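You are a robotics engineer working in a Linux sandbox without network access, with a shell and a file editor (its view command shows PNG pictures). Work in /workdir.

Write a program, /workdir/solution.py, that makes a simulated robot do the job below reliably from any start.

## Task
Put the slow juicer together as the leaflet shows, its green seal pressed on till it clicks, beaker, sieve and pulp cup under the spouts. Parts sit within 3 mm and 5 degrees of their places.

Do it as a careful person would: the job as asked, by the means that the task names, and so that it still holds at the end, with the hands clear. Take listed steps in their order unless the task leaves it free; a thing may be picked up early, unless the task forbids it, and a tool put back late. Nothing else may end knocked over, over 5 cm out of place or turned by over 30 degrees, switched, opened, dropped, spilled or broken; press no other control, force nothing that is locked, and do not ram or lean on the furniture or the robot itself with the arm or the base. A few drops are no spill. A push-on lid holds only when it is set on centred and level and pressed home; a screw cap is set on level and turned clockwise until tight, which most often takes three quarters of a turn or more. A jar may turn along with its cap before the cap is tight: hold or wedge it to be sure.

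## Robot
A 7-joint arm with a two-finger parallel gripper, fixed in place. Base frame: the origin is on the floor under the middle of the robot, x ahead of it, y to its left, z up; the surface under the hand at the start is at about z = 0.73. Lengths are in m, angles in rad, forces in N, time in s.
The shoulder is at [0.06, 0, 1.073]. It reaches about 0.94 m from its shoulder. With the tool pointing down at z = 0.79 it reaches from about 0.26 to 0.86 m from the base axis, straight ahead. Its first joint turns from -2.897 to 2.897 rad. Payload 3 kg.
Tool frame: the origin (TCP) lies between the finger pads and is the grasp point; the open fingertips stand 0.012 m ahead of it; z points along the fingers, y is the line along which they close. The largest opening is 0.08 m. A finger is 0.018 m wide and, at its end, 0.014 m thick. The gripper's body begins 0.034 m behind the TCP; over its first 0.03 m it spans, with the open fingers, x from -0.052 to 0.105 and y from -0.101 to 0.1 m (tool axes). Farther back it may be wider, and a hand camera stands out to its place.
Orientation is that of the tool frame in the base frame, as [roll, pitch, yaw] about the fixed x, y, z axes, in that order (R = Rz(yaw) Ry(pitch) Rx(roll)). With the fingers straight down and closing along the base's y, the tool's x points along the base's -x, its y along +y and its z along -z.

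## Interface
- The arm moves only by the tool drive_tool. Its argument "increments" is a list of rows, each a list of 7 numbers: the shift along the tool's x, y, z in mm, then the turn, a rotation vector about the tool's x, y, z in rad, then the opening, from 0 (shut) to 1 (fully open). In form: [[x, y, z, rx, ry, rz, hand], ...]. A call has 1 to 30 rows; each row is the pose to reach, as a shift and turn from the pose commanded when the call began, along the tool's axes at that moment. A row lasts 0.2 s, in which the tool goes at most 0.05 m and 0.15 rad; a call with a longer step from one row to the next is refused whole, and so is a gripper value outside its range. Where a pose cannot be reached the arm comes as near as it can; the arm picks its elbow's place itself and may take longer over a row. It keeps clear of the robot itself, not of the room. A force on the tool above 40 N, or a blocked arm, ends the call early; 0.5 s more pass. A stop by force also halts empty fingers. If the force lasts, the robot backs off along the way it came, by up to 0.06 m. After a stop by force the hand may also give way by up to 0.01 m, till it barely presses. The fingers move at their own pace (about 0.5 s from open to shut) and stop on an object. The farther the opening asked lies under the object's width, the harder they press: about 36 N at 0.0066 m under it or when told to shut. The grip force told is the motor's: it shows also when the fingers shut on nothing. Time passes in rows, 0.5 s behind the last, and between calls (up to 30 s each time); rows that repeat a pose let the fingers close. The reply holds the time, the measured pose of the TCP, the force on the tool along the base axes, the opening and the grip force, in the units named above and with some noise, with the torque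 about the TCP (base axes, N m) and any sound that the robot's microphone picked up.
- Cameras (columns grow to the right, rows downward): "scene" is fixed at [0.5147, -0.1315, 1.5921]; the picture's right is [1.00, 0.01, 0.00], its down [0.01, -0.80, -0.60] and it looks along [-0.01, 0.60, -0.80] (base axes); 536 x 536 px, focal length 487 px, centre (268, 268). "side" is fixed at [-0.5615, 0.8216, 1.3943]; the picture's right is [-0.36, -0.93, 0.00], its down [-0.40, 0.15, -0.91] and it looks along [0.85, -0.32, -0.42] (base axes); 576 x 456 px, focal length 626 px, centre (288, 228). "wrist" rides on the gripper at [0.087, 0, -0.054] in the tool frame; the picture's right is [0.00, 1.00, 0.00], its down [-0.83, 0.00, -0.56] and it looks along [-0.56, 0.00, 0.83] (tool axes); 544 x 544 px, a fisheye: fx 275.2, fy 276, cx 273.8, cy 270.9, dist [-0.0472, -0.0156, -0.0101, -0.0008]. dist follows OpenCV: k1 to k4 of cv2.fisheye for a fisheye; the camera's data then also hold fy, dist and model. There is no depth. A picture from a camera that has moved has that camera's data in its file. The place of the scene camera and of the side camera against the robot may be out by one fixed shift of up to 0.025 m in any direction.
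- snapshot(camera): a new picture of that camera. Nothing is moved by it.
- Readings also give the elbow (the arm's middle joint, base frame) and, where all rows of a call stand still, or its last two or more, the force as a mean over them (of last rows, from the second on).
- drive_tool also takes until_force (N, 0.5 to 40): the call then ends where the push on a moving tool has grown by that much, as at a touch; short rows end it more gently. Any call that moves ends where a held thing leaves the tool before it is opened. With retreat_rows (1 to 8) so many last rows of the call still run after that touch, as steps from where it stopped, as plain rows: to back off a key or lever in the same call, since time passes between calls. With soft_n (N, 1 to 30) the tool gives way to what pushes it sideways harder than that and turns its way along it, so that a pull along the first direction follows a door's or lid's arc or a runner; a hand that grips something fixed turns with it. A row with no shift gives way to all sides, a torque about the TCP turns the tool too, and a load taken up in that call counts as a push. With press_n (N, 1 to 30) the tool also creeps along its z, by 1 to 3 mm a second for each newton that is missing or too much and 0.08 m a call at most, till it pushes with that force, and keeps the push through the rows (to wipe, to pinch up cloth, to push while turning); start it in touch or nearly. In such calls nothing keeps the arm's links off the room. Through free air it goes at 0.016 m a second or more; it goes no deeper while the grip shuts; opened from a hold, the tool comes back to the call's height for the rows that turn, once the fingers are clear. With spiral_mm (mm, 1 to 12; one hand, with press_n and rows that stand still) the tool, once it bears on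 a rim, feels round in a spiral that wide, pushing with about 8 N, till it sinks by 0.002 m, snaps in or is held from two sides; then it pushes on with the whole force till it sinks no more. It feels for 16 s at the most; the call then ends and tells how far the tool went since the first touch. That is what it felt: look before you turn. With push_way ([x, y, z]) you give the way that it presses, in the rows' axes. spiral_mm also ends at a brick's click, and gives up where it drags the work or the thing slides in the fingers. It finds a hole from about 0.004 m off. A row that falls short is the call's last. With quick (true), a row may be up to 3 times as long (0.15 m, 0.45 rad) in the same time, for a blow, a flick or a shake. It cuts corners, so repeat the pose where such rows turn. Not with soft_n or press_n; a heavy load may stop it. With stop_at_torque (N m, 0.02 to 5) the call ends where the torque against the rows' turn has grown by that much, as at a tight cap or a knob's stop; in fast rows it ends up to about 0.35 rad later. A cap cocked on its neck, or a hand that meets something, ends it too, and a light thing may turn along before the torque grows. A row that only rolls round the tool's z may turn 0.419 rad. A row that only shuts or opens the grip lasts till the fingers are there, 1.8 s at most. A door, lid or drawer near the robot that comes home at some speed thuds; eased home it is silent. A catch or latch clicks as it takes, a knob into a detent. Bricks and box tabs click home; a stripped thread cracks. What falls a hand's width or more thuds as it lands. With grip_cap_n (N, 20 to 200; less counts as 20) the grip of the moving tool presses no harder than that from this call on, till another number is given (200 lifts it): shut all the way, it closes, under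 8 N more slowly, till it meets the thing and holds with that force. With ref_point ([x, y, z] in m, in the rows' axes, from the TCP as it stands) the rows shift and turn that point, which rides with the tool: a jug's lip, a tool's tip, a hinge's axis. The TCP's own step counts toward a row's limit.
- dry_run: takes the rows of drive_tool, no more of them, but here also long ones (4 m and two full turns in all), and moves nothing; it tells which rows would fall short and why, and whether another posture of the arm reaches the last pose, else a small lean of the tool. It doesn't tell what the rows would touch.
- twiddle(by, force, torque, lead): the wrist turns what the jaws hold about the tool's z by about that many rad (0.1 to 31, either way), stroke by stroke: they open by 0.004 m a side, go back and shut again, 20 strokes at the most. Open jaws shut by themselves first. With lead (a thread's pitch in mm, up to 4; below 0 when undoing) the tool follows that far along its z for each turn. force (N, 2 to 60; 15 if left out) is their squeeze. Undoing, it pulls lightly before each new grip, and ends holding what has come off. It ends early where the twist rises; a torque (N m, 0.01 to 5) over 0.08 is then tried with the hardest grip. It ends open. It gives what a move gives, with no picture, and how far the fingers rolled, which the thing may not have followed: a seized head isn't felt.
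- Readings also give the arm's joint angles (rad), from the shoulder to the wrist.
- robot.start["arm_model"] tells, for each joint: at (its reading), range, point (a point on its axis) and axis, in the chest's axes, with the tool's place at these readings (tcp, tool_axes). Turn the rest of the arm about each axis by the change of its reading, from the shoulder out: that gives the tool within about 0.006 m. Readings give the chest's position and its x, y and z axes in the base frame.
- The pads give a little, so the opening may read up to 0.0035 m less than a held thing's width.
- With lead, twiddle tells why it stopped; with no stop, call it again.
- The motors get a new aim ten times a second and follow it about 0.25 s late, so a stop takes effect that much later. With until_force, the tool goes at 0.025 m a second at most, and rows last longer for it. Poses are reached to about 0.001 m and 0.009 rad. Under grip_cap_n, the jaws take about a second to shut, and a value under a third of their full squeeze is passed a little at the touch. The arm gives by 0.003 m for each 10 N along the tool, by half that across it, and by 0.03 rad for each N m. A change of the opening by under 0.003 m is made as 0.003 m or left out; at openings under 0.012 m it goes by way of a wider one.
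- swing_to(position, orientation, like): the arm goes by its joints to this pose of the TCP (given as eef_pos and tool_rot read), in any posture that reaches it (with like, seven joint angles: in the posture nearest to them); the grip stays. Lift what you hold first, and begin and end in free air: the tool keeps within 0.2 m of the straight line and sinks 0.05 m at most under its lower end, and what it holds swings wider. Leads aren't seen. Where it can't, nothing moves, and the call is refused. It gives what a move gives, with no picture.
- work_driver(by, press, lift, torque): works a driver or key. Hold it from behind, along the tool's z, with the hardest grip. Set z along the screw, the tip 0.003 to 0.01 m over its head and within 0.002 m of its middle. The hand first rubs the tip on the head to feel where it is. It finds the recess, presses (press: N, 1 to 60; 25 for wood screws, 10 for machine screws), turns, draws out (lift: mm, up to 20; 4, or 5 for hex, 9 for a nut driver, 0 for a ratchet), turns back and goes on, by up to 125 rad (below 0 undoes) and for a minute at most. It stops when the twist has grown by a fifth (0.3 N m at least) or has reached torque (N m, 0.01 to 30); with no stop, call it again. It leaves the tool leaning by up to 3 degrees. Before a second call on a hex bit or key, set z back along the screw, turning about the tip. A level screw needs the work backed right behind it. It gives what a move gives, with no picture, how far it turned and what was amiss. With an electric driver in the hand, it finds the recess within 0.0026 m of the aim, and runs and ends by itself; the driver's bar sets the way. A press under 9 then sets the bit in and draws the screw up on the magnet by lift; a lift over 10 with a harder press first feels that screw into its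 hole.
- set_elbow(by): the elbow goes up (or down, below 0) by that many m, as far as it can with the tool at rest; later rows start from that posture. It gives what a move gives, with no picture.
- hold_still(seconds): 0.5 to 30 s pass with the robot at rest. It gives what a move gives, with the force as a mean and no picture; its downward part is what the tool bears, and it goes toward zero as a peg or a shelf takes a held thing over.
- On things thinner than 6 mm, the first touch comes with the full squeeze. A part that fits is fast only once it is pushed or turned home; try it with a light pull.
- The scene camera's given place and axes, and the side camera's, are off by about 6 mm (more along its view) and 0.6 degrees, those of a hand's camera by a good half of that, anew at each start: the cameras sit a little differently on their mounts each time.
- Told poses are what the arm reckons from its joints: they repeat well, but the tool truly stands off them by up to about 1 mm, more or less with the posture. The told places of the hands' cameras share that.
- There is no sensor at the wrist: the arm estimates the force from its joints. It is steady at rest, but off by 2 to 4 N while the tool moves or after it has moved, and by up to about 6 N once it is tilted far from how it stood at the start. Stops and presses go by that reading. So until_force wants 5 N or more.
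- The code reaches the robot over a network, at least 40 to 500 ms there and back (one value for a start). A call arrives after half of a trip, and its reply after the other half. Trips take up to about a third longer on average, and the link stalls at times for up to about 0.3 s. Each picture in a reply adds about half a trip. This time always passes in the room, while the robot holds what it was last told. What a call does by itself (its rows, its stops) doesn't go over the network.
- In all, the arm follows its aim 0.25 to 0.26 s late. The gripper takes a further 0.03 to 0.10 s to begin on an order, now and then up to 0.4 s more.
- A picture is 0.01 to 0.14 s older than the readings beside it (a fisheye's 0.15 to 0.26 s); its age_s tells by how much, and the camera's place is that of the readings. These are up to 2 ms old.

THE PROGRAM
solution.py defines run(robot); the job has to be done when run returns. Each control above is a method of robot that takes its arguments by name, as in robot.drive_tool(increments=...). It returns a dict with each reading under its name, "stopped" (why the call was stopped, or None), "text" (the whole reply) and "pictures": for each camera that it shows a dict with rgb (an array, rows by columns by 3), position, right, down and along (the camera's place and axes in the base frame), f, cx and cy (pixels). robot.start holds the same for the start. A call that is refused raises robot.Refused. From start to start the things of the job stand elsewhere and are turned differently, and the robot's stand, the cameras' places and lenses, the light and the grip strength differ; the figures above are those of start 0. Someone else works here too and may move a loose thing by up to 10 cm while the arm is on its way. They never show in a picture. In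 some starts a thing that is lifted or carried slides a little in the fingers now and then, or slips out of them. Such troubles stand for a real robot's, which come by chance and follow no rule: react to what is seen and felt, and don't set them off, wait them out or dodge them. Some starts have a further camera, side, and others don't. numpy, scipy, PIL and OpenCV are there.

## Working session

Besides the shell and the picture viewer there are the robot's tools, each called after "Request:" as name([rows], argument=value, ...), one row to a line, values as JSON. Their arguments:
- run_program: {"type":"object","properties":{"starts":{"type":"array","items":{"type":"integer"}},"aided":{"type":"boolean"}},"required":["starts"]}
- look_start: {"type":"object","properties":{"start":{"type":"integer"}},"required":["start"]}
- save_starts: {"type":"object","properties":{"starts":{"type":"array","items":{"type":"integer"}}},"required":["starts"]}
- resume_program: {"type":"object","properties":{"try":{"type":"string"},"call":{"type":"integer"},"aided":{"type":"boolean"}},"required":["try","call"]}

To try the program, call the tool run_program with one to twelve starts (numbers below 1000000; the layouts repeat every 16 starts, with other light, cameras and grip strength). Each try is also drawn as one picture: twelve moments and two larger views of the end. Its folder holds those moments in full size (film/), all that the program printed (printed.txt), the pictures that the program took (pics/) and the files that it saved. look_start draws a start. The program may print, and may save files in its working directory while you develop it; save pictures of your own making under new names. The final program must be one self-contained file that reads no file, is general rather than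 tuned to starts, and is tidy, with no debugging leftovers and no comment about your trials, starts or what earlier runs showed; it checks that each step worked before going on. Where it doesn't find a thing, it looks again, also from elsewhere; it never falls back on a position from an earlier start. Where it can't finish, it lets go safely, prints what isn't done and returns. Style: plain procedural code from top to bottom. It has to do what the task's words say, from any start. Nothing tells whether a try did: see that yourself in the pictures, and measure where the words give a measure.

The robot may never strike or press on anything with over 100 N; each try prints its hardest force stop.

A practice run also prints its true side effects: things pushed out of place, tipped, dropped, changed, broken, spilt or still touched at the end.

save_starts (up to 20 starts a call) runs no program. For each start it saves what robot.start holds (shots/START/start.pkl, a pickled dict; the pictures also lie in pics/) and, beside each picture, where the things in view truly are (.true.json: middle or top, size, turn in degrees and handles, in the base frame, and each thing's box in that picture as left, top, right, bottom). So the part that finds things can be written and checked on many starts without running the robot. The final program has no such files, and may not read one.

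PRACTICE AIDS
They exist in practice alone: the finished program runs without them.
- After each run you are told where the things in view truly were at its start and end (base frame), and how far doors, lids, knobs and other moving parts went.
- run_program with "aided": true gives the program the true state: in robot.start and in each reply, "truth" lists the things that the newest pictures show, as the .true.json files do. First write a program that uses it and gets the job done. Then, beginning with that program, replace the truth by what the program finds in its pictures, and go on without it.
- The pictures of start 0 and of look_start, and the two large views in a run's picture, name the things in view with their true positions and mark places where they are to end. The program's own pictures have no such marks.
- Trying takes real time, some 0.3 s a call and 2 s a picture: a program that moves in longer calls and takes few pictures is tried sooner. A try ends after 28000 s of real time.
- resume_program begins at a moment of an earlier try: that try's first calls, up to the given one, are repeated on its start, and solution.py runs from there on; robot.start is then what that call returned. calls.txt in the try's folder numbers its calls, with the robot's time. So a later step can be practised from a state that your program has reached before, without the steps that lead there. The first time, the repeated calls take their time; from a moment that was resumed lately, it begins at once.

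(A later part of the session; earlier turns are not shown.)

View /tmp/a.png

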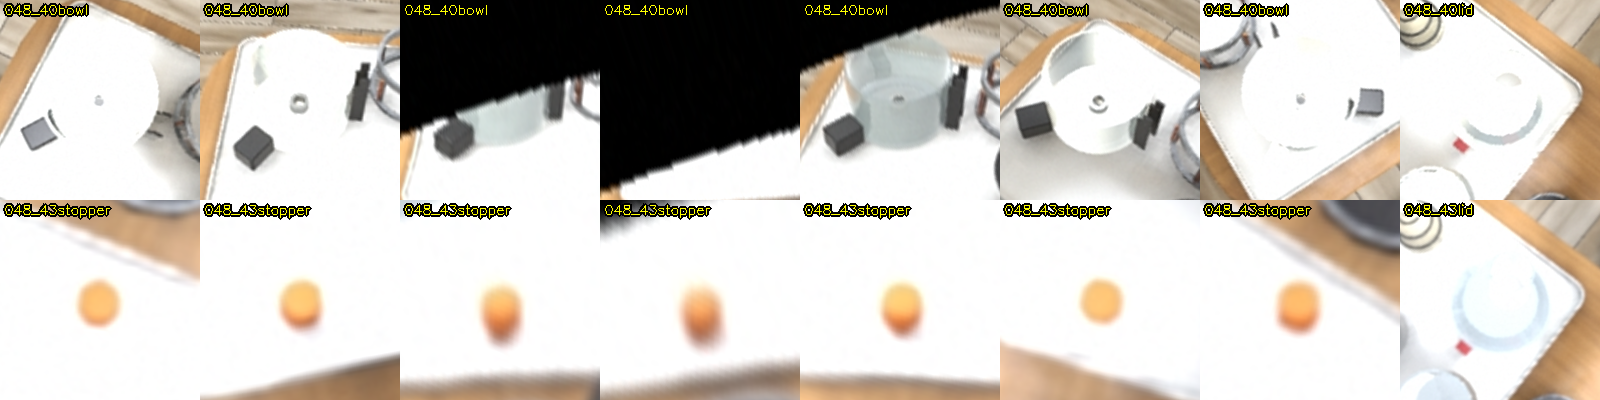

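```bash
cd /workdir; cat mk.sh; wc -l dev/*.py; cat dev/p1.py
```

```text
#!/bin/bash
# mk.sh [state.pkl] : development build
cd /workdir
cat dev/p1.py dev/p1b.py dev/dbg.py dev/p2.py dev/p3.py dev/p4.py > solution.py
if [ -n "$1" ]; then python3 -c "print('BLOB =',repr(open('$1','rb').read()))" >> solution.py; fi
cat dev/e.py >> solution.py
python3 -c "import solution"
   88 dev/base.py
   45 dev/dbg.py
   19 dev/e.py
   13 dev/e1.py
   19 dev/e_main.py
   57 dev/meas.py
  317 dev/p1.py
  132 dev/p1b.py
  237 dev/p2.py
  116 dev/p3.py
   21 dev/p3_old.py
  410 dev/p4.py
  155 dev/p4_old.py
    8 dev/sv.py
   37 dev/tk.py
   22 dev/tune.py
   21 dev/vis.py
 1717 total
import cv2
import numpy as np
from scipy.spatial.transform import Rotation

MM = 0.001
X, Y, Z = np.eye(3)
DOWN = np.diag([-1.0, 1.0, -1.0])
SHOULDER = np.array([0.06, 0.0, 1.073])
WIDEST = 0.08
TABLE = 0.73
TRAY_FLOOR, TRAY_RIM = 0.004, 0.012
ROOM_BEHIND = 0.32
STATE = {"mount": np.zeros(6), "parts": {}, "vacated": [], "fitted": ["motor"], "held": None, "clicks": 0}

# ---------------------------------------------------------------- the parts
# Millimetres, origin in the middle of the foot, z up, y toward the juicer's back.
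#   body:  opaque profile (radius, height), counter-clockwise
#   rings: further visible circles (radius, height, x, y)
#   tubes: clear cylinders (radius, bottom, top, x, y)
#   boxes: opaque blocks (bearing in degrees, near, far, left, right, bottom, top)
#   vague: heights between which the outline is not sharp
#   bulk:  upright cylinders that enclose the part (radius, top, x, y)
SEAT = {"beaker": (-82.7, -57.9, 8.0), "cup": (82.7, -57.9, 8.0)}
SHAPES = {
    "motor": dict(body=[(0, 8), (55, 8), (55, 127.3), (54.3, 128), (46.5, 128), (46.5, 122), (0, 122)],
                  rings=[(r, z, x, y) for x, y, _ in SEAT.values() for r, z in ((40.8, 11.8), (37, 10.7))],
                  boxes=[(90, 57, 71, -7.5, 7.5, 130, 165)],
                  bulk=[(56, 129, 0, 0), (11, 166, 0, 64), (7, 157, 0, 0), (45, 12, -83, -58), (45, 12, 83, -58)]),
    "beaker": dict(rings=[(35.9, 82, 0, 0), (33, 82, 0, 0)], tubes=[(36, 5, 78, 0, 0)], bulk=[(36, 82, 0, 0)]),
    "cup": dict(body=[(0, 0), (34.5, 0), (35.9, 2), (35.9, 81.4), (35.3, 82), (33, 82), (33, 3), (0, 3)],
                bulk=[(36, 82, 0, 0)]),
    "sieve": dict(body=[(0, 0), (27, 0), (30, 15.5), (36.8, 15.5), (36.8, 25.6), (36.4, 26), (31, 26), (28, 22.7), (28, 16),
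                        (26.5, 1), (0, 1)],
                  rings=[(28.1, 16.1, 0, 0)], bulk=[(37, 26, 0, 0)]),
    "bowl": dict(rings=[(55.8, 75, 0, 0), (52.8, 75, 0, 0), (52.7, 10.5, 0, 0), (11, 22, 0, 0), (6.3, 22, 0, 0)],
                 boxes=[(90, 57, 70, 8.6, 11.8, 8, 79.5), (90, 57, 70, -11.8, -8.6, 8, 79.5), (-35, 55.5, 89.2, -12.7, 12.7, 4, 29.5)],
                 bulk=[(56, 75, 0, 0), (14, 80, 0, 63), (20, 33, 61, -43), (14, 32, -65, -45)]),
    "stopper": dict(body=[(0, 0), (5, 0), (6, 1.5), (6, 8), (8.8, 8), (8.8, 20.6), (7.5, 22), (0, 22)], bulk=[(9, 22, 0, 0)]),
    "seal": dict(body=[(11.6, 0), (16.8, 0), (16.8, 9), (11.6, 9)], bulk=[(17, 9, 0, 0)]),
    "frame": dict(body=[(46, 46), (50.4, 46), (50.4, 56), (46, 56)], base=[(46, 0), (52, 0), (52, 8), (46, 8)],
                  bulk=[(52, 56, 0, 0)]),
    "strainer": dict(body=[(30.6, 0), (33.2, 0), (41.5, 57.8), (51.7, 57.8), (51.9, 61), (39.3, 61), (39.4, 57.5)],
                     bulk=[(52, 62, 0, 0)]),
    "auger": dict(body=[(0, 0), (28.8, 0), (28.8, 6.5), (19.2, 44), (10.3, 62), (10, 73.6), (8.8, 75), (0, 75)],
                  rings=[(9.7, 74.5, 0, 0)], vague=(8, 61), bulk=[(30, 45, 0, 0), (15, 75, 0, 0)]),
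    "lid": dict(rings=[(59.8, 10, 0, 0), (40.7, 24, 0, 0), (21, 95, 0, -16), (18, 94.5, 0, -16)], tubes=[(21, 35, 92, 0, -16)],
                boxes=[(90, 60, 71, -7.5, 7.5, 3, 10)], bulk=[(60, 25, 0, 0), (21, 95, 0, -16), (10, 10, 0, 65)]),
    "pusher": dict(body=[(0, 0), (15.2, 0), (16.9, 2.2), (16.9, 65.5), (21.5, 65.5), (21.7, 76), (20, 77.8), (0, 77.8)],
                   bulk=[(22, 78, 0, 0)]),
}


# ---------------------------------------------------------------- geometry
def turn(vector):
    return Rotation.from_rotvec(vector).as_matrix()


def turn_between(a, b):
    """Rotation vector, in base axes, that takes orientation a to orientation b."""
    return Rotation.from_matrix(b @ a.T).as_rotvec()


def unit(v):
    return v / np.maximum(np.linalg.norm(v, axis=-1, keepdims=True), 1e-12)


def compose(outer, inner):
    return outer[0] + outer[1] @ inner[0], outer[1] @ inner[1]


def inverse(pose):
    return -pose[0] @ pose[1], pose[1].T


# ---------------------------------------------------------------- cameras
def make_view(picture, tool=None, opening=0.0):
    axes = Rotation.from_matrix(np.column_stack([picture[k] for k in ("right", "down", "along")])).as_matrix()
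    image = cv2.GaussianBlur(np.asarray(picture["rgb"], np.float32), (0, 0), 0.8)
    return dict(picture, told=(np.array(picture["position"], float), axes), image=image, tool=tool, opening=opening)


def camera(view):
    """Place and axes of a view's camera, with the measured error of the wrist mount taken out."""
    place, axes = view["told"]
    if view["tool"] is None:
        return place, axes
    return place + axes @ STATE["mount"][:3], axes @ turn(STATE["mount"][3:])


def project(view, points):
    place, axes = camera(view)
    x, y, z = np.moveaxis((points - place) @ axes, -1, 0)
    off = np.hypot(x, y) + 1e-12
    if "dist" in view:
        angle = np.minimum(np.arctan2(off, z), 1.3)
        k1, k2, k3, k4 = view["dist"]
        sq = angle * angle
        scale = angle * (1 + sq * (k1 + sq * (k2 + sq * (k3 + sq * k4)))) / off
    else:
        scale = 1 / np.maximum(z, 1e-3)
    return np.stack([view["cx"] + view["f"] * scale * x, view["cy"] + view.get("fy", view["f"]) * scale * y], -1)


def sample(image, pixels):
    flat = pixels.reshape(len(pixels), -1, 2).astype(np.float32)
    values = cv2.remap(image, flat[..., 0], flat[..., 1], cv2.INTER_CUBIC, borderMode=cv2.BORDER_REPLICATE)
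    return values.reshape(pixels.shape[:-1] + image.shape[2:])


def behind_box(eye, points, low, high):
    """Which points an axis-parallel box hides from the eye."""
    ray = points - eye
    ray = np.where(np.abs(ray) < 1e-9, 1e-9, ray)
    a, b = (np.array(low) - eye) / ray, (np.array(high) - eye) / ray
    enter, leave = np.minimum(a, b).max(-1), np.maximum(a, b).min(-1)
    return (enter < leave) & (enter < 1) & (leave > 0)


def in_sight(view, points):
    """Which points lie inside the picture and are not hidden by the hand."""
    pixels = project(view, points)
    rows, cols = view["image"].shape[:2]
    seen = (pixels > 4).all(-1) & (pixels < (cols - 5, rows - 5)).all(-1)
    if view["tool"] is None:
        return seen
    seen &= np.hypot(pixels[..., 0] - view["cx"], pixels[..., 1] - view["cy"]) < 0.47 * cols
    place, axes = view["tool"]
    eye, local = (camera(view)[0] - place) @ axes / MM, (points - place) @ axes / MM
    seen &= ~behind_box(eye, local, (-30, -105, -100), (26, 105, -33))
    pad = view["opening"] / MM / 2
    for side in (1, -1):
        for inner, outer, back, front in ((0.5, 15, -9, 13), (8, 22, -18, -8), (12, 28, -35, -17)):
            y = sorted((side * (pad + inner), side * (pad + outer)))
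            seen &= ~behind_box(eye, local, (-10.5, y[0], back), (10.5, y[1], front))
    return seen


# ---------------------------------------------------------------- outlines
def ring_points(radius, height, x=0.0, y=0.0):
    angle = np.linspace(0, 2 * np.pi, int(24 + 1.5 * radius), endpoint=False)
    out = np.column_stack([np.cos(angle), np.sin(angle), 0 * angle])
    return radius * out + (x, y, height), np.cross(Z, out), out


def limb_points(eye, start, end):
    """Points and tangents of the two lines where a cone's side turns away from the eye."""
    (r0, z0), (r1, z1) = start, end
    if abs(z1 - z0) < 4:
        return []
    cosine = (r0 + (r1 - r0) * (eye[2] - z0) / (z1 - z0)) / max(np.hypot(*eye[:2]), 1e-6)
    if abs(cosine) > 0.98:
        return []
    lines = []
    for side in (1, -1):
        angle = np.arctan2(eye[1], eye[0]) + side * np.arccos(cosine)
        out = np.array([np.cos(angle), np.sin(angle), 0])
        lines.append(line_points(r0 * out + z0 * Z, r1 * out + z1 * Z))
    return lines


def line_points(start, end):
    count = int(2 + np.linalg.norm(end - start) / 3)
    share = (np.arange(count)[:, None] + 0.5) / count
    return start + share * (end - start), np.tile(unit(end - start), (count, 1))


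def profile_outline(profile, eye):
    lines = []
    for k, (radius, height) in enumerate(profile):
        before, after = profile[k - 1], profile[(k + 1) % len(profile)]
        if radius == 0:
            continue
        points, tangents, out = ring_points(radius, height)
        sight = np.column_stack([((eye - points) * out).sum(1), eye[2] - points[:, 2]])
        facing = [sight @ (z1 - z0, r0 - r1) > 0 for (r0, z0), (r1, z1) in ((before, profile[k]), (profile[k], after))]
        edge = facing[0] != facing[1]
        lines += [(points[edge], tangents[edge])] + limb_points(eye, profile[k], after)
    return lines


def box_frame(box):
    bearing, near, far, left, right, bottom, top = box
    return turn(np.radians(bearing) * Z), np.array([near, left, bottom], float), np.array([far, right, top], float)


def box_outline(box, eye):
    axes, low, high = box_frame(box)
    local = eye @ axes
    facing = np.array([local < low, local > high])
    lines = []
    for along in range(3):
        a, b = (along + 1) % 3, (along + 2) % 3
        for i in (0, 1):
            for j in (0, 1):
                if facing[i, a] != facing[j, b] and high[along] - low[along] > 4:
                    start = low.copy()
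                    start[a], start[b] = (low, high)[i][a], (low, high)[j][b]
                    end = start.copy()
                    end[along] = high[along]
                    lines.append(line_points(axes @ start, axes @ end))
    return lines


def solid_mask(shape):
    """The inside of a shape's profiles, in quarter millimetres of radius and height."""
    if "mask" not in shape:
        mask = np.zeros((720, 280), np.uint8)
        for key in ("body", "base"):
            if key in shape:
                cv2.fillPoly(mask, [np.round(np.array(shape[key]) * 4).astype(np.int32) + (0, 8)], 1)
        shape["mask"] = cv2.erode(mask, np.ones((5, 5), np.uint8))
    return shape["mask"]


def hidden_by(shape, eye, points):
    """Which points (in the shape's frame, mm) its opaque pieces hide from the eye."""
    hidden = np.zeros(len(points), bool)
    if "body" in shape:
        mask = solid_mask(shape)
        steps = points[:, None] + unit(eye - points)[:, None] * np.arange(1.0, 150, 1.5)[:, None]
        radius = np.minimum(np.hypot(steps[..., 0], steps[..., 1]) * 4, mask.shape[1] - 1).astype(int)
        height = np.clip(steps[..., 2] * 4 + 8, 0, mask.shape[0] - 1).astype(int)
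        hidden |= mask[height, radius].any(1)
    for box in shape.get("boxes", ()):
        axes, low, high = box_frame(box)
        hidden |= behind_box(eye @ axes, points @ axes, low + 0.4, high - 0.4)
    return hidden


def outline(shape, pose, view, others=()):
    """Points and tangents, in the base frame, of the edges that a part shows in a view."""
    place, axes = pose
    eye = (camera(view)[0] - place) @ axes / MM
    lines = [ring_points(*ring)[:2] for ring in shape.get("rings", ())]
    for key in ("body", "base"):
        lines += profile_outline(shape.get(key, ()), eye)
    for radius, bottom, top, x, y in shape.get("tubes", ()):
        lines += [(p + (x, y, 0), t) for p, t in limb_points(eye - (x, y, 0), (radius, bottom), (radius, top))]
    for box in shape.get("boxes", ()):
        lines += box_outline(box, eye)
    points, tangents = (np.vstack(column) for column in zip(*lines))
    low, high = shape.get("vague", (0, 0))
    keep = ~hidden_by(shape, eye, points) & ((points[:, 2] <= low) | (points[:, 2] >= high))
    points, tangents = place + points * MM @ axes.T, tangents @ axes.T
    for other, (place, axes) in others:
        keep &= ~hidden_by(other, (camera(view)[0] - place) @ axes / MM, (points - place) @ axes / MM)
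    keep &= in_sight(view, points)
    return points[keep], tangents[keep]


def normals_in(view, points, tangents):
    pixels = project(view, points)
    along = unit(project(view, points + 0.1 * MM * tangents) - pixels)
    return pixels, np.stack([along[..., 1], -along[..., 0]], -1)


def contrast(view, pixels, normals):
    """Colour step across an edge, with dark places given a fair say."""
    a, b = sample(view["image"], pixels + 0.6 * normals), sample(view["image"], pixels - 0.6 * normals)
    return np.linalg.norm(a - b, axis=-1) * np.sqrt(120 / (np.abs(a + b).mean(-1) / 2 + 20))


def nearest_edges(view, points, tangents, reach):
    """Distance (px) from each outline point to its edge in the picture, the edge's weight, and px per metre."""
    pixels, normals = normals_in(view, points, tangents)
    steps = np.arange(-reach - 0.5, reach + 0.6, 0.5)
    strength = contrast(view, pixels[:, None] + steps[:, None] * normals[:, None], normals[:, None])
    left, mid, right = strength[:, :-2], strength[:, 1:-1], strength[:, 2:]
    merit = np.where((mid >= left) & (mid >= right), np.minimum(mid, 40), 0) * np.exp(-(steps[1:-1] / reach) ** 2)
    row, best = np.arange(len(points)), merit.argmax(1)
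    left, mid, right = left[row, best], mid[row, best], right[row, best]
    offset = steps[1:-1][best] + 0.25 * (left - right) / np.minimum(left - 2 * mid + right, -1e-6)
    weight = np.where(merit[row, best] > 0, mid ** 2 / (mid ** 2 + 64), 0)
    slope = np.column_stack([((project(view, points + 1e-5 * e) - pixels) * normals).sum(1) for e in (X, Y, Z)]) / 1e-5
    return np.where(weight > 0, offset, 0), weight, slope


def robust_step(jacobian, offset, weight, scale, sigma, gone):
    """Gauss-Newton step that ignores stray edges and keeps within sigma of the first guess."""
    step, stiffness = np.zeros(len(sigma)), np.diag(1 / sigma ** 2)
    for _ in range(6):
        w = 0.25 * weight / (1 + ((offset - jacobian @ step) / scale) ** 2) ** 2
        step = np.linalg.solve(jacobian.T * w @ jacobian + stiffness, jacobian.T * w @ offset - stiffness @ gone)
    return step


def fit_pose(shape, views, pose, sigma, reaches=(4, 3, 2, 2), pivot=None, frame=np.eye(3), others=(), mount_sigma=None):
    """Fit a part's outline to the pictures; sigma bounds shift and turn along the frame's axes.
    With mount_sigma the wrist camera's mount is fitted too. Gives the pose and the share of the outline found."""
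    place, axes = pose
    pivot = place if pivot is None else pivot
    sigma = np.maximum(np.r_[sigma, [] if mount_sigma is None else mount_sigma], 1e-7)
    gone, support = np.zeros(len(sigma)), 0.0
    for reach in reaches:
        rows = []
        for view in views:
            points, tangents = outline(shape, (place, axes), view, others)
            if len(points) == 0:
                continue
            offset, weight, slope = nearest_edges(view, points, tangents, reach)
            eye, eye_axes = camera(view)
            columns = [slope @ frame, np.cross(points - pivot, slope) @ frame]
            if mount_sigma is not None:
                columns += [-slope @ eye_axes, -np.cross(points - eye, slope) @ eye_axes]
            rows.append((np.hstack(columns), offset, weight))
        if sum(len(row[1]) for row in rows) < 15:
            return pose, 0.0
        jacobian, offset, weight = (np.concatenate(column) for column in zip(*rows))
        step = robust_step(jacobian, offset, weight, 0.5 * reach, sigma, gone)
        gone += step
        spin = turn(frame @ step[3:6])
        place, axes = pivot + spin @ (place - pivot) + frame @ step[:3], spin @ axes
        pivot = pivot + frame @ step[:3]
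        if mount_sigma is not None:
            STATE["mount"] = STATE["mount"] + step[6:]
        support = np.mean(weight * (np.abs(offset - jacobian @ step) < 0.9))
    return (place, axes), support
```

```bash
cd /workdir; cat dev/p1b.py dev/dbg.py dev/p2.py
```

```text
# ---------------------------------------------------------------- finding the parts in pictures
# Brightness, green / red and blue / red of each paint against the picture's white: middle and spread.
PAINTS = {"orange": ((1.0, 0.58, 0.26), (0.45, 0.13, 0.16)), "green": ((0.55, 1.9, 1.1), (0.4, 0.42, 0.4)),
          "red": ((0.6, 0.25, 0.25), (0.35, 0.16, 0.16)), "black": ((0.1, 1.0, 1.0), (0.17, 0.25, 0.25)),
          "dark": ((0.27, 1.0, 1.0), (0.13, 0.15, 0.15)), "grey": ((0.58, 1.0, 1.03), (0.18, 0.1, 0.12)),
          "pale": ((0.9, 1.0, 1.0), (0.3, 0.15, 0.22)), "wood": ((0.65, 0.75, 0.53), (0.3, 0.09, 0.13))}
# Circles round a part's axis that give it away: (an edge or a paint, radius, height, weight).
CUES = {
    "motor": [("edge", 55, 127, 1), ("edge", 46.5, 128, 1), ("dark", 51, 128, 1), ("red", 20, 60, 0.5)],
    "sieve": [("edge", 36.8, 24, 1), ("edge", 28, 22, 1), ("orange", 33, 25, 2), ("orange", 15, 20, -1)],
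    "cup": [("edge", 36, 82, 2), ("black", 30, 82, 2), ("black", 42, 82, -0.5)],
    "strainer": [("edge", 51.9, 60, 1), ("edge", 39.3, 60, 1), ("dark", 46, 61, 2)],
    "pusher": [("edge", 21.7, 73, 2), ("dark", 13, 78, 2), ("dark", 29, 78, -1), ("black", 29, 78, -1)],
    "bowl": [("edge", 55.8, 75, 1), ("edge", 52.7, 10.5, 1), ("edge", 11, 22, 1), ("pale", 45, 75, 0.5)],
    "frame": [("edge", 50.4, 55, 1), ("edge", 46, 52, 1), ("edge", 46, 3, 1), ("grey", 48, 56, 1)],
    "lid": [("edge", 59.8, 10, 2), ("edge", 40.7, 24, 1), ("pale", 48, 18, 1)],
    "beaker": [("edge", 35.9, 82, 1), ("edge", 33, 82, 1), ("edge", 35, 1, 1), ("pale", 28, 82, 1)],
    "auger": [("edge", 28, 5, 1), ("edge", 20, 40, 1), ("edge", 10, 72, 1), ("pale", 5, 75, 1)],
    "seal": [("edge", 16.8, 6, 1), ("green", 14.2, 8, 3), ("green", 24, 8, -1)],
    "stopper": [("edge", 9, 16, 1), ("orange", 4, 16, 3), ("orange", 21, 16, -3)],
}
CELL = 2 * MM


def paint(view, colour):
    """How well each pixel of a view matches a paint."""
    if "tones" not in view:
        pixels = view["image"].reshape(-1, 3)
        lowest = pixels.min(1)
        balanced = (view["image"] + 4) / (np.median(pixels[lowest >= np.percentile(lowest, 92)], 0) + 4)
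        view["tones"] = np.dstack([balanced.max(-1), np.minimum(balanced[..., 1:] / balanced[..., :1], (2.1, 1.35))])
    if colour not in view:
        middle, spread = PAINTS[colour]
        view[colour] = np.exp(-((((view["tones"] - middle) / spread) ** 2).sum(-1) / 2.6) ** 2).astype(np.float32)
    return view[colour]


def cue_map(view, cue, grid):
    """How well a view shows a cue round each point of a level grid, and how much that view counts there."""
    kind, radius, height, _ = cue
    points = grid + height * MM * Z
    pixels, coarse = project(view, points), points[1::3, 1::3]
    steep = unit(camera(view)[0] - coarse)[..., 2] ** 4
    trust = cv2.resize((in_sight(view, coarse) * steep).astype(np.float32), grid.shape[1::-1])
    span = int(radius * MM / CELL) + 3
    y, x = np.mgrid[-span:span + 1, -span:span + 1]
    ring = np.exp(-(np.hypot(x, y) - radius * MM / CELL) ** 2)
    ring, angle = ring / ring.sum(), 2 * np.arctan2(y, x)
    if kind == "edge":
        flat = sample(view["image"], pixels)
        dx, dy = (cv2.Scharr(flat, -1, *order) / 32 for order in ((1, 0), (0, 1)))
        size = (dx * dx + dy * dy).sum(-1) + 20
        layers = [((dx * dx - dy * dy).sum(-1) / size, ring * np.cos(angle)), (2 * (dx * dy).sum(-1) / size, ring * np.sin(angle))]
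    else:
        layers = [(sample(paint(view, kind), pixels), ring)]
    return sum(cv2.filter2D(layer * trust, -1, kernel) for layer, kernel in layers), cv2.filter2D(trust, -1, ring)


def girth(name):
    return SHAPES[name]["bulk"][0][0] * MM


def likely_places(name, views, middle, span):
    """The free places on the table within a span of the middle that look most like a part, with their scores."""
    steps = np.arange(-span - 0.07, span + 0.07, CELL)
    grid = middle * (1, 1, 0) + steps[None, :, None] * X + steps[:, None, None] * Y + (TABLE + TRAY_FLOOR / 2) * Z
    score = 0
    for cue in CUES[name]:
        found, trust = np.sum([cue_map(view, cue, grid) for view in views], 0)
        score = score + cue[3] * found / (trust + 0.03)
    score = score / sum(cue[3] for cue in CUES[name] if cue[3] > 0)
    score[np.linalg.norm((grid - middle)[..., :2], axis=-1) > span] = -1
    for x, y, radius, _ in columns(skip=[name]):
        score[np.hypot(grid[..., 0] - x, grid[..., 1] - y) < radius + 0.7 * girth(name)] = -1
    places = []
    for _ in range(3):
        best = np.unravel_index(score.argmax(), score.shape)
        places.append((score[best], grid[best]))
        score[np.linalg.norm(grid - grid[best], axis=-1) < 0.025] = -1
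    return places


def paint_at(colour, views, points):
    """How much of a paint the views show at some points."""
    matches = [sample(paint(view, colour), project(view, points)[None])[0][in_sight(view, points)] for view in views]
    return np.concatenate(matches).sum() / max(1, sum(map(len, matches)))


def on_ground(name, views, place):
    """The place, at the height of what lies round it: the wooden table or a tray."""
    ring = place + ring_points(girth(name) / MM + 6, 0)[0] * MM
    on_tray = name != "motor" and paint_at("pale", views, ring) > paint_at("wood", views, ring)
    return np.r_[place[:2], TABLE + TRAY_FLOOR * on_tray]


def stances(name, place):
    """The ways in which a part may stand or lie at a place."""
    if "boxes" in SHAPES[name]:
        return [(place, turn(angle * Z)) for angle in np.radians(np.arange(0, 360, 6))]
    lying = [turn(angle * Z) @ turn(np.pi / 2 * Y) for angle in np.radians(np.arange(0, 360, 20)) if name == "stopper"]
    return [(place, np.eye(3))] + [(place + 9 * MM * Z - 13 * MM * axes[:, 2], axes) for axes in lying]


def is_upright(pose):
    return pose[1][2, 2] > 0.9


def fit_on_table(name, views, pose, reaches):
    """Fit a part that rests on the table or on a tray."""
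    spin = 0.15 if "boxes" in SHAPES[name] or not is_upright(pose) else 0
    return fit_pose(SHAPES[name], views, pose, (0.006, 0.006, 0.0003, 0, 0, spin), reaches)


def find(name, views, middle, span):
    """Search the pictures for a part within a span of the middle; notes its pose and tells whether it was found."""
    found = []
    for score, place in likely_places(name, views, middle, span):
        if score > 0.42:
            wide = max(5, int(max(0.007 * view["f"] / np.linalg.norm(camera(view)[0] - place) for view in views)))
            place = on_ground(name, views, place)
            rough = [fit_on_table(name, views, pose, (wide, wide // 2 + 1)) for pose in stances(name, place)]
            guesses = [pose for pose, _ in sorted(rough, key=lambda fit: -fit[1])[:4]] + [rough[0][0]]
            guesses += [(place + 3 * MM * way, guesses[0][1]) for way in (X, -X, Y, -Y)]
            fits = [fit_on_table(name, views, pose, (wide // 2 + 2, 3, 2, 2)) for pose in guesses]
            found += [(score + support, pose) for pose, support in fits]
            DBG.append((name, float(score), float(max(f[1] for f in fits)), place))  # DEV
    merit, pose = max(found, key=lambda option: option[0], default=(0, None))
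    if merit > 0.9:
        STATE["parts"][name] = pose
    return merit > 0.9


import pickle, os
np.set_printoptions(precision=4, suppress=True, linewidth=200)
NAMES={'motor':'juicer motor','beaker':'juice beaker','cup':'pulp cup','sieve':'froth sieve','bowl':'juicer bowl','stopper':'spout stopper','seal':'green seal','frame':'wiper frame','strainer':'juicer strainer','auger':'auger','lid':'chute lid','pusher':'fruit pusher'}
OFFS={'motor':14.2,'bowl':-4.1,'lid':-5.5}
LOG=[]; DBG=[]; PICS=[]; SEEN=[]; TRUTH={}; TAG=['']
def keep(reply):
    c=dict(reply['pictures']['wrist']); c.update(tool=STATE['tool'],width=STATE['width'],name=TAG[0],truth=reply.get('truth'),mount=STATE['mount'].copy(),parts=dict(STATE['parts']),held=STATE['held'],grip=STATE.get('grip'))
    PICS.append(c); note_truth(reply)
def note_truth(reply):
    SEEN[:]=[t['name'] for t in reply.get('truth') or []]
    for t in reply.get('truth') or []: TRUTH[t['name']]=t
def true_pose(n):
    t=TRUTH[NAMES[n]]; R=turn(np.radians(t['yaw'])*Z)
    return np.array([*t['centre'][:2],t['foot_top_z'][0]])+R@Y*OFFS.get(n,0)*MM,R
def show(*names):
    for n in names:
        t=TRUTH.get(NAMES[n]) if NAMES[n] in SEEN else None; print('      truth',n,t and (t['centre'],t['yaw'],t['tilt'],t['foot_top_z']))
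def st(label=''):
    r=STATE['reply']; print('  ',label,'t',r['time'],'p',r['eef_pos'],'F',r['contact_force'],'w',r['grip_width'],r['grip_force'])
def pp(pose): return f"{pose[0]*1000} tilt {np.degrees(tipping(Z,pose[1][:,2])[:2]).round(1)} yaw {np.degrees(bearing(pose[1][:,0])):.1f}"
def dump(): pickle.dump(PICS,open('pics.pkl','wb'))
def mark(label):
    print('MARK',label,STATE['reply']['time'])
    pickle.dump(({k:v for k,v in STATE.items() if k not in('robot','reply')},TRUTH),open(f'state_{label}.pkl','wb'))
def restore(robot,blob):
    s,t=pickle.loads(blob); STATE.update(s); TRUTH.update(t); STATE['robot']=robot
def err(n):
    if NAMES[n] not in TRUTH or n not in STATE['parts']: return ''
    t=true_pose(n); p=STATE['parts'][n]
    return f"err {((p[0]-t[0])*1000).round(1)}"+(f" {np.degrees(turn_between(t[1],p[1])[2]):.1f}d" if 'boxes' in SHAPES[n] else '')+('' if is_upright(p) else ' LYING')

def in_hand(n):
    if NAMES[n] not in SEEN: return ''
    tool=STATE['tool']; return f"true {((true_pose(n)[0]-tool[0])@tool[1]*1000).round(1)} tilt {TRUTH[NAMES[n]]['tilt']}"
def foot_at(label,side):
    t=STATE['tool']; f=(t[0]+t[1]@STATE['grip'][0]-STATE['parts']['bowl'][0])*1000
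    print(f"      {label} t {STATE['reply']['time']} side {np.degrees(bearing(side)):.0f} e {-f@side:.1f} lat {f@np.cross(Z,side):.1f} z {f[2]:.1f} F {STATE['reply']['contact_force']}")

import builtins, traceback
QUIET=[]
def print(*a,**k):
    if QUIET: builtins.print(*a,**k,file=QUIET[0],flush=True)
    else: builtins.print(*a,**k)


# ---------------------------------------------------------------- moving the arm
class Setback(Exception):
    """A step went otherwise than planned."""


def hand_axes(heading, lean=0.0):
    """Fingers down and the camera facing the heading; lean tips the fingers that way."""
    return turn(heading * Z) @ turn(-lean * Y) @ DOWN


def bearing(v):
    return np.arctan2(v[1], v[0])


def wrap(angle):
    return (angle + np.pi) % (2 * np.pi) - np.pi


def tipping(a, b):
    """Shortest rotation vector that takes direction a to direction b."""
    axis = np.cross(a, b)
    return unit(axis) * np.arctan2(np.linalg.norm(axis), a @ b)


def wrist_roll(tool):
    """How far the hand is rolled from the middle of the wrist's range."""
    place, axes = tool
    level = turn(tipping(axes[:, 2], -Z)) @ axes
    return wrap(bearing(-level[:, 0]) - bearing(place) - np.pi / 4)


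def as_numbers(tool):
    """Place, tilt and heading of a pose, so that a blend of two never passes the wrist's stop."""
    return np.r_[tool[0], tipping(-Z, tool[1][:, 2]), wrist_roll(tool) + bearing(tool[0]) + np.pi / 4]


def listen(reply):
    if reply.get("heard"): print("      heard", reply["heard"], reply["time"])  # DEV
    if any(sound in str(reply.get("heard")) for sound in ("snap", "click")):
        STATE["clicks"] += 1
    return reply


def read(reply):
    STATE["tool"] = np.array(reply["eef_pos"], float), Rotation.from_euler("xyz", reply["tool_rot"]).as_matrix()
    STATE["width"] = reply["grip_width"]
    STATE["reply"] = reply
    return listen(reply)


def send(poses, **options):
    """One call of drive_tool; gives the reason if it ended early."""
    place, axes = STATE["tool"]
    rows = [[*((p - place) @ axes / MM), *(turn_between(axes, a) @ axes), STATE["opening"] / WIDEST] for p, a in poses]
    reply = read(STATE["robot"].drive_tool(increments=np.array(rows).tolist(), **options))
    if reply["stopped"] and "changed by" not in reply["stopped"]: print("      stop", reply["time"], reply["stopped"][:150], reply["eef_pos"], reply["contact_force"])  # DEV
    if STATE["held"] and "left the tool" in str(reply["stopped"]):
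        STATE["parts"][STATE["held"]], STATE["held"] = compose(STATE["tool"], STATE["grip"]), None
        raise Setback("it slipped from the fingers")
    return reply["stopped"]


def drive(way, step=0.04, rest=1, **options):
    """Drive through the poses of a way; gives the reason if the robot stopped early."""
    rows, start = [], as_numbers(STATE["tool"])
    for end in map(as_numbers, way):
        count = int(max(np.linalg.norm((end - start)[:3]) / step, np.linalg.norm((end - start)[3:]) / 0.1)) + 1
        rows += list(np.linspace(start, end, count + 1)[1:])
        start = end
    poses = [(row[:3], turn(row[3:6]) @ hand_axes(row[6])) for row in rows + rows[-1:] * rest]
    for first in range(0, len(poses), 25):
        batch = poses[first:first + 25]
        stopped = send(batch, **options)
        if stopped:
            return stopped
        if np.linalg.norm(STATE["tool"][0] - batch[-1][0]) > 0.008: print("SHORT", STATE["tool"][0], batch[-1][0])  # DEV
        if "out of reach" in STATE["reply"]["text"] and np.linalg.norm(STATE["tool"][0] - batch[-1][0]) > 0.008:
            raise Setback("the arm fell short")
    return None


def move(*way):
    """Go slowly through poses near other things."""
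    if drive(way, step=0.005, rest=2, until_force=12):
        st("MET")  # DEV
        raise Setback("the hand met something")


def settle(tool, point=np.zeros(3), within=0.3 * MM):
    """Bring a point that rides with the tool finely to where a pose has it.
    The joints stick in tiny moves, so each correction backs off and comes in anew."""
    goal, back = tool[0] + tool[1] @ point, 4 * MM * Z + 1.5 * MM * unit(np.cross(Z, tool[0]))
    for _ in range(8):
        move(shifted(tool, back), tool)
        place, axes = STATE["tool"]
        error = goal - place - axes @ point
        if np.linalg.norm(error * (1, 1, 0.4)) < within:
            return
        tool = place + error, axes


def shifted(pose, shift):
    return pose[0] + shift, pose[1]


def at_height(pose, height):
    return shifted(pose, (height - pose[0][2]) * Z)


def feel(shift, force=6, step=2 * MM):
    """Go by a shift until something pushes back; tells whether it did."""
    return bool(drive([shifted(STATE["tool"], shift)], step=step, rest=0, until_force=force))


def set_jaws(opening, force=200):
    STATE["opening"] = min(opening, WIDEST)
    send([STATE["tool"]] * 5, grip_cap_n=force)


def look():
    """A picture of the wrist camera, taken at rest."""
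    send([STATE["tool"]] * 2)
    reply = listen(STATE["robot"].snapshot(camera="wrist"))
    keep(reply)  # DEV
    return make_view(reply["pictures"]["wrist"], STATE["tool"], STATE["width"])


# ---------------------------------------------------------------- room for the hand
def block_points(low, high):
    ranges = [np.linspace(a, b, int(2 + (b - a) / gap)) for a, b, gap in zip(low, high, (12, 12, 40))]
    return np.stack(np.meshgrid(*ranges), -1).reshape(-1, 3) * MM


HAND = np.vstack([block_points((-30, -101, -110), (30, 101, -34)), block_points((-52, -45, -110), (-30, 45, -50)),
                  block_points((30, -40, -110), (105, 40, -53))])
FINGER = np.vstack([block_points((-9, 1, -8), (9, 15, 12)), block_points((-10, 12, -30), (10, 27, -22))])


def columns(skip=()):
    """Upright cylinders (x, y, radius, top) that enclose the parts standing about."""
    found = []
    for name, (place, axes) in STATE["parts"].items():
        for radius, top, x, y in SHAPES[name]["bulk"] if name not in skip else ():
            middle = place + axes @ (x, y, 0) * MM
            if axes[2, 2] > 0.9:
                found.append((*middle[:2], radius * MM, place[2] + top * MM))
            else:
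                for p in np.linspace(middle, middle + axes[:, 2] * top * MM, 4):
                    found.append((*p[:2], radius * MM, p[2] + radius * MM))
    return np.array(found).reshape(-1, 4)


def gap_to(cylinders, points):
    aside = np.linalg.norm(points[:, None, :2] - cylinders[:, :2], axis=-1) - cylinders[:, 2]
    return np.maximum(aside, points[:, None, 2] - cylinders[:, 3]).min(initial=1.0)


def wrist_of(tool):
    place, axes = tool
    out = place - SHOULDER
    return place - 0.207 * axes[:, 2] - 0.088 * unit(out - (out @ axes[:, 2]) * axes[:, 2])


def arm_balls(tool):
    """Middles of balls, 0.05 m in radius, that enclose the wrist and the forearm."""
    wrist, along = wrist_of(tool), tool[1][:, 2]
    back = unit(unit(SHOULDER - wrist) + 0.25 * Z)
    left = unit(np.cross(along, back))
    return np.array([wrist + a * left + b * back for a in (0, 0.04, 0.08) for b in (0, 0.05, 0.1, 0.15)]
                    + [tool[0] - d * along for d in (0.15, 0.2, 0.25)])


def clearance(tool, opening, cylinders):
    """Least gap between the hand or wrist and the parts, the table and the counter behind the juicer."""
    place, axes = tool
    finger = FINGER + opening / 2 * Y
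    body, fingers = place + HAND @ axes.T, place + np.vstack([finger, finger * (1, -1, 1)]) @ axes.T
    gaps = [gap_to(cylinders, np.vstack([body, fingers])), gap_to(cylinders, arm_balls(tool)) - 0.05,
            body[:, 2].min() - TABLE - TRAY_RIM]
    if "room" in STATE:
        gaps.append(ROOM_BEHIND - ((body - STATE["room"][0]) @ STATE["room"][1][:, 1]).max())
    return min(gaps)


def strain(tool):
    """Zero for a pose that suits the arm; above one where it is out of range."""
    return max(0.0, (np.linalg.norm(wrist_of(tool) - SHOULDER) - 0.69) / 0.028, (0.33 - np.hypot(*tool[0][:2])) / 0.06,
               (abs(wrist_roll(tool)) - 2.2) / 0.55)


def tool_cost(tool, opening, cylinders):
    """What speaks against a pose of the hand: little room, a strained arm, a lean."""
    effort = strain(tool)
    if effort > 1:
        return np.inf
    gap = clearance(tool, opening, cylinders)
    if gap < 2 * MM:
        return np.inf
    return 2 * effort ** 2 + 3 * max(0.0, 1 - gap / 0.02) ** 2 + 3 * np.linalg.norm(tipping(-Z, tool[1][:, 2]))


def cheapest(options):
    """The best of (cost, choice) pairs."""
    cost, choice = min(options, key=lambda option: option[0], default=(np.inf, None))
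    if np.isinf(cost):
        raise Setback("there is no room for the hand")
    return choice


def safe_height(a, b):
    """Height at which the hand and what it holds pass over all that stands between two poses."""
    hang = max(0.03, *(0.015 - (HAND @ axes.T)[:, 2].min() for _, axes in (a, b)))
    if STATE["held"]:
        hang = max(hang, np.linalg.norm(STATE["grip"][0]) + 0.015)
    cylinders, line = columns(), np.linspace(a[0][:2], b[0][:2], 30)
    sweep = 0.13 + 0.3 * (1 + max(a[1][2, 2], b[1][2, 2]))
    near = np.linalg.norm(line[:, None] - cylinders[:, :2], axis=-1).min(0) < cylinders[:, 2] + sweep
    return cylinders[near, 3].max(initial=TABLE + 0.10) + hang + 0.015


def within_reach(tool):
    """The pose, drawn toward the robot as far as needed."""
    while strain(tool) > 0.8 and np.hypot(*tool[0][:2]) > 0.7:
        tool = shifted(tool, -0.005 * unit(tool[0] * (1, 1, 0)))
    return tool


def travel(tool):
    """Go up, across and down to a pose."""
    now = STATE["tool"]
    height = safe_height(now, tool)
    way = [at_height(now, max(height, now[0][2])), at_height(tool, max(height, tool[0][2]))]
    if drive([within_reach(pose) for pose in way], rest=0):
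        raise Setback("the hand met something")
    move(tool)
```

```bash
cd /workdir; cat dev/p3.py dev/e.py
```

```text
# ---------------------------------------------------------------- knowing where the parts are
# Places to look from, in metres to the right of the motor and behind it.
STATIONS = ((-0.26, -0.03), (0, -0.03), (0.26, -0.03), (0.36, -0.12), (0.13, 0.1), (-0.13, 0.1), (-0.36, -0.12))


def view_pose(target, heading, lean, distance):
    axes = hand_axes(heading, lean)
    return target - distance * axes[:, 2], axes


def overview(place):
    """A picture from high above a place."""
    place = unit(place * (1, 1, 0)) * max(np.hypot(*place[:2]), 0.35) + (TABLE + 0.35) * Z
    travel(within_reach((place, hand_axes(bearing(place), np.radians(-15)))))
    return look()


def calibrate():
    """Measure the motor and the wrist camera's mount together, from views all round."""
    TAG[0] = "calibrate"  # DEV
    foot, views = STATE["parts"]["motor"][0], []
    for roll, lean, distance in ((-80, 0, 0.08), (-30, -25, 0.14), (0, 0, 0.08), (45, 20, 0.15), (90, 0, 0.08),
                                 (120, -25, 0.14), (170, 0, 0.08)):
        tool = view_pose(foot + 0.125 * Z, bearing(foot) + np.radians(roll), np.radians(lean), distance)
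        if np.isfinite(tool_cost(tool, WIDEST, columns())):
            travel(tool)
            views.append(look())
    STATE["mount"] = np.zeros(6)
    STATE["parts"]["motor"], support = fit_pose(
        SHAPES["motor"], views, STATE["parts"]["motor"], (0.01, 0.01, 0.0003, 0, 0, 0.1), (12, 9, 6, 4, 3, 2, 2, 2),
        mount_sigma=(0.005, 0.005, 0.005, 0.01, 0.01, 0.01))
    print("   motor", err("motor"), round(support, 2), len(views), STATE["mount"] * 1000)  # DEV
    return support > 0.45


def find_motor():
    """Find the motor where the scene camera suggests, or else by looking round."""
    scene = make_view(STATE["robot"].snapshot(camera="scene")["pictures"]["scene"])
    guesses = [place for score, place in likely_places("motor", [scene], 0.4 * X, 0.7) if score > 0.52]
    guesses += [turn(angle * Z) @ STATE["tool"][0] for angle in (0, -0.5, -1.0, -1.5)]
    TAG[0] = "first"  # DEV
    if not any(find("motor", [overview(place)], place, 0.25) and calibrate() for place in guesses):
        raise Setback("the motor was not found")
    STATE["room"] = STATE["parts"]["motor"]


def survey(names):
    """Look over the whole table until the named parts are found."""
    TAG[0] = "survey"  # DEV
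    foot, axes = STATE["parts"]["motor"]
    views = []
    for station in STATIONS:
        views.append(overview(foot + axes @ (*station, 0)))
        if len(views) >= 3:
            names = [name for name in names if not find(name, views, foot, 0.6)]
            if not names:
                return
    print("   NOT FOUND", names)  # DEV


def locate(name):
    """Look again where a loose part and its neighbours are, since they may have been moved."""
    TAG[0] = "locate " + name  # DEV
    if name in STATE["parts"]:
        place = STATE["parts"][name][0]
        view = overview(place)
        for other, (spot, _) in list(STATE["parts"].items()):
            if other not in STATE["fitted"] and np.linalg.norm(spot - place) < 0.25:
                DBG.clear()  # DEV
                found = find(other, [view], spot, 0.13)
                if not found or np.linalg.norm(spot - STATE["parts"][other][0]) > 0.008: print("   LOCATE", other, found, ((STATE["parts"][other][0] - spot) * 1000).round(), err(other), [(round(d[1], 2), round(d[2], 2)) for d in DBG])  # DEV
                if not found and other == name:
                    del STATE["parts"][name]
    if name not in STATE["parts"]:
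        survey([name])
    if name not in STATE["parts"]:
        raise Setback("it was not found")


def neighbours(name):
    """The parts that may hide a given one."""
    near = [(SHAPES[other], pose) for other, pose in STATE["parts"].items()
            if other != name and np.linalg.norm(pose[0] - STATE["parts"][name][0]) < 0.2]
    if STATE["held"]:
        near.append((SHAPES[STATE["held"]], compose(STATE["tool"], STATE["grip"])))
    return near


def close_views(name, headings, gap):
    """Pictures from a gap above a part, with the hand turned about as the headings ask."""
    (place, axes), views = STATE["parts"][name], []
    top = place + max(column[1] for column in SHAPES[name]["bulk"]) * MM * Z
    for wanted in headings:
        tools = [view_pose(top, wanted + aside, lean, gap + more) for aside in np.radians([0, 30, -30, 60, -60, 180])
                 for lean in np.radians([0, 20, -20]) for more in (0, 0.05)]
        travel(cheapest([(tool_cost(tool, WIDEST, columns()) + 0.01 * k, tool) for k, tool in enumerate(tools)]))
        views.append(look())
    return views


def measure_grip():
    """See where the held part really sits in the fingers; it may have slid down."""
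    view, name, tool = look(), STATE["held"], STATE["tool"]
    squash = np.diag([1, min(1, STATE["width"] / 0.034) if name == "seal" else 1, 1])
    guess = compose(tool, (STATE["grip"][0], squash @ STATE["grip"][1]))
    sigma = (0.0005 if name == "seal" else 0.002, 0.0005, 0.002, 0.02, 0.06, 0.04)
    fits = [fit_pose(SHAPES[name], [view], shifted(guess, -slide * MM * Z), sigma, (6, 4, 3, 2, 2), tool[0], tool[1])
            for slide in (0, 4, 8)]
    pose, support = fits[np.argmax([fit[1] - 0.04 * k for k, fit in enumerate(fits)])]
    place, axes = compose(inverse(tool), pose)
    before = STATE["grip"]  # DEV
    STATE["grip"] = place, Rotation.from_matrix(np.linalg.inv(squash) @ axes).as_matrix()
    print("   grip", name, (STATE["grip"][0] * 1000).round(1), "moved", ((STATE["grip"][0] - before[0]) * 1000).round(1), np.degrees(turn_between(before[1], STATE["grip"][1])).round(1), [round(float(f[1]), 2) for f in fits], in_hand(name))  # DEV
    return support


def run(robot):
    QUIET.append(open('log.txt','w'))
    try:
        if 'BLOB' in globals():
            restore(robot,BLOB); begin(robot)
            if STATE['held']: STATE['opening']=GRIPS[STATE['held']]['jaws'][1]*MM
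        else:
            begin(robot); STATE['opening']=WIDEST
            find_motor()
            survey(list(CUES)[1:]); mark('survey')
        for name in ORDER:
            if name not in STATE['fitted']: install(name)
        builtins.print('DONE')
    except Exception as e:
        print(traceback.format_exc()); builtins.print('FAILED',STATE['fitted'][-1],repr(e))
    finally:
        dump()
```

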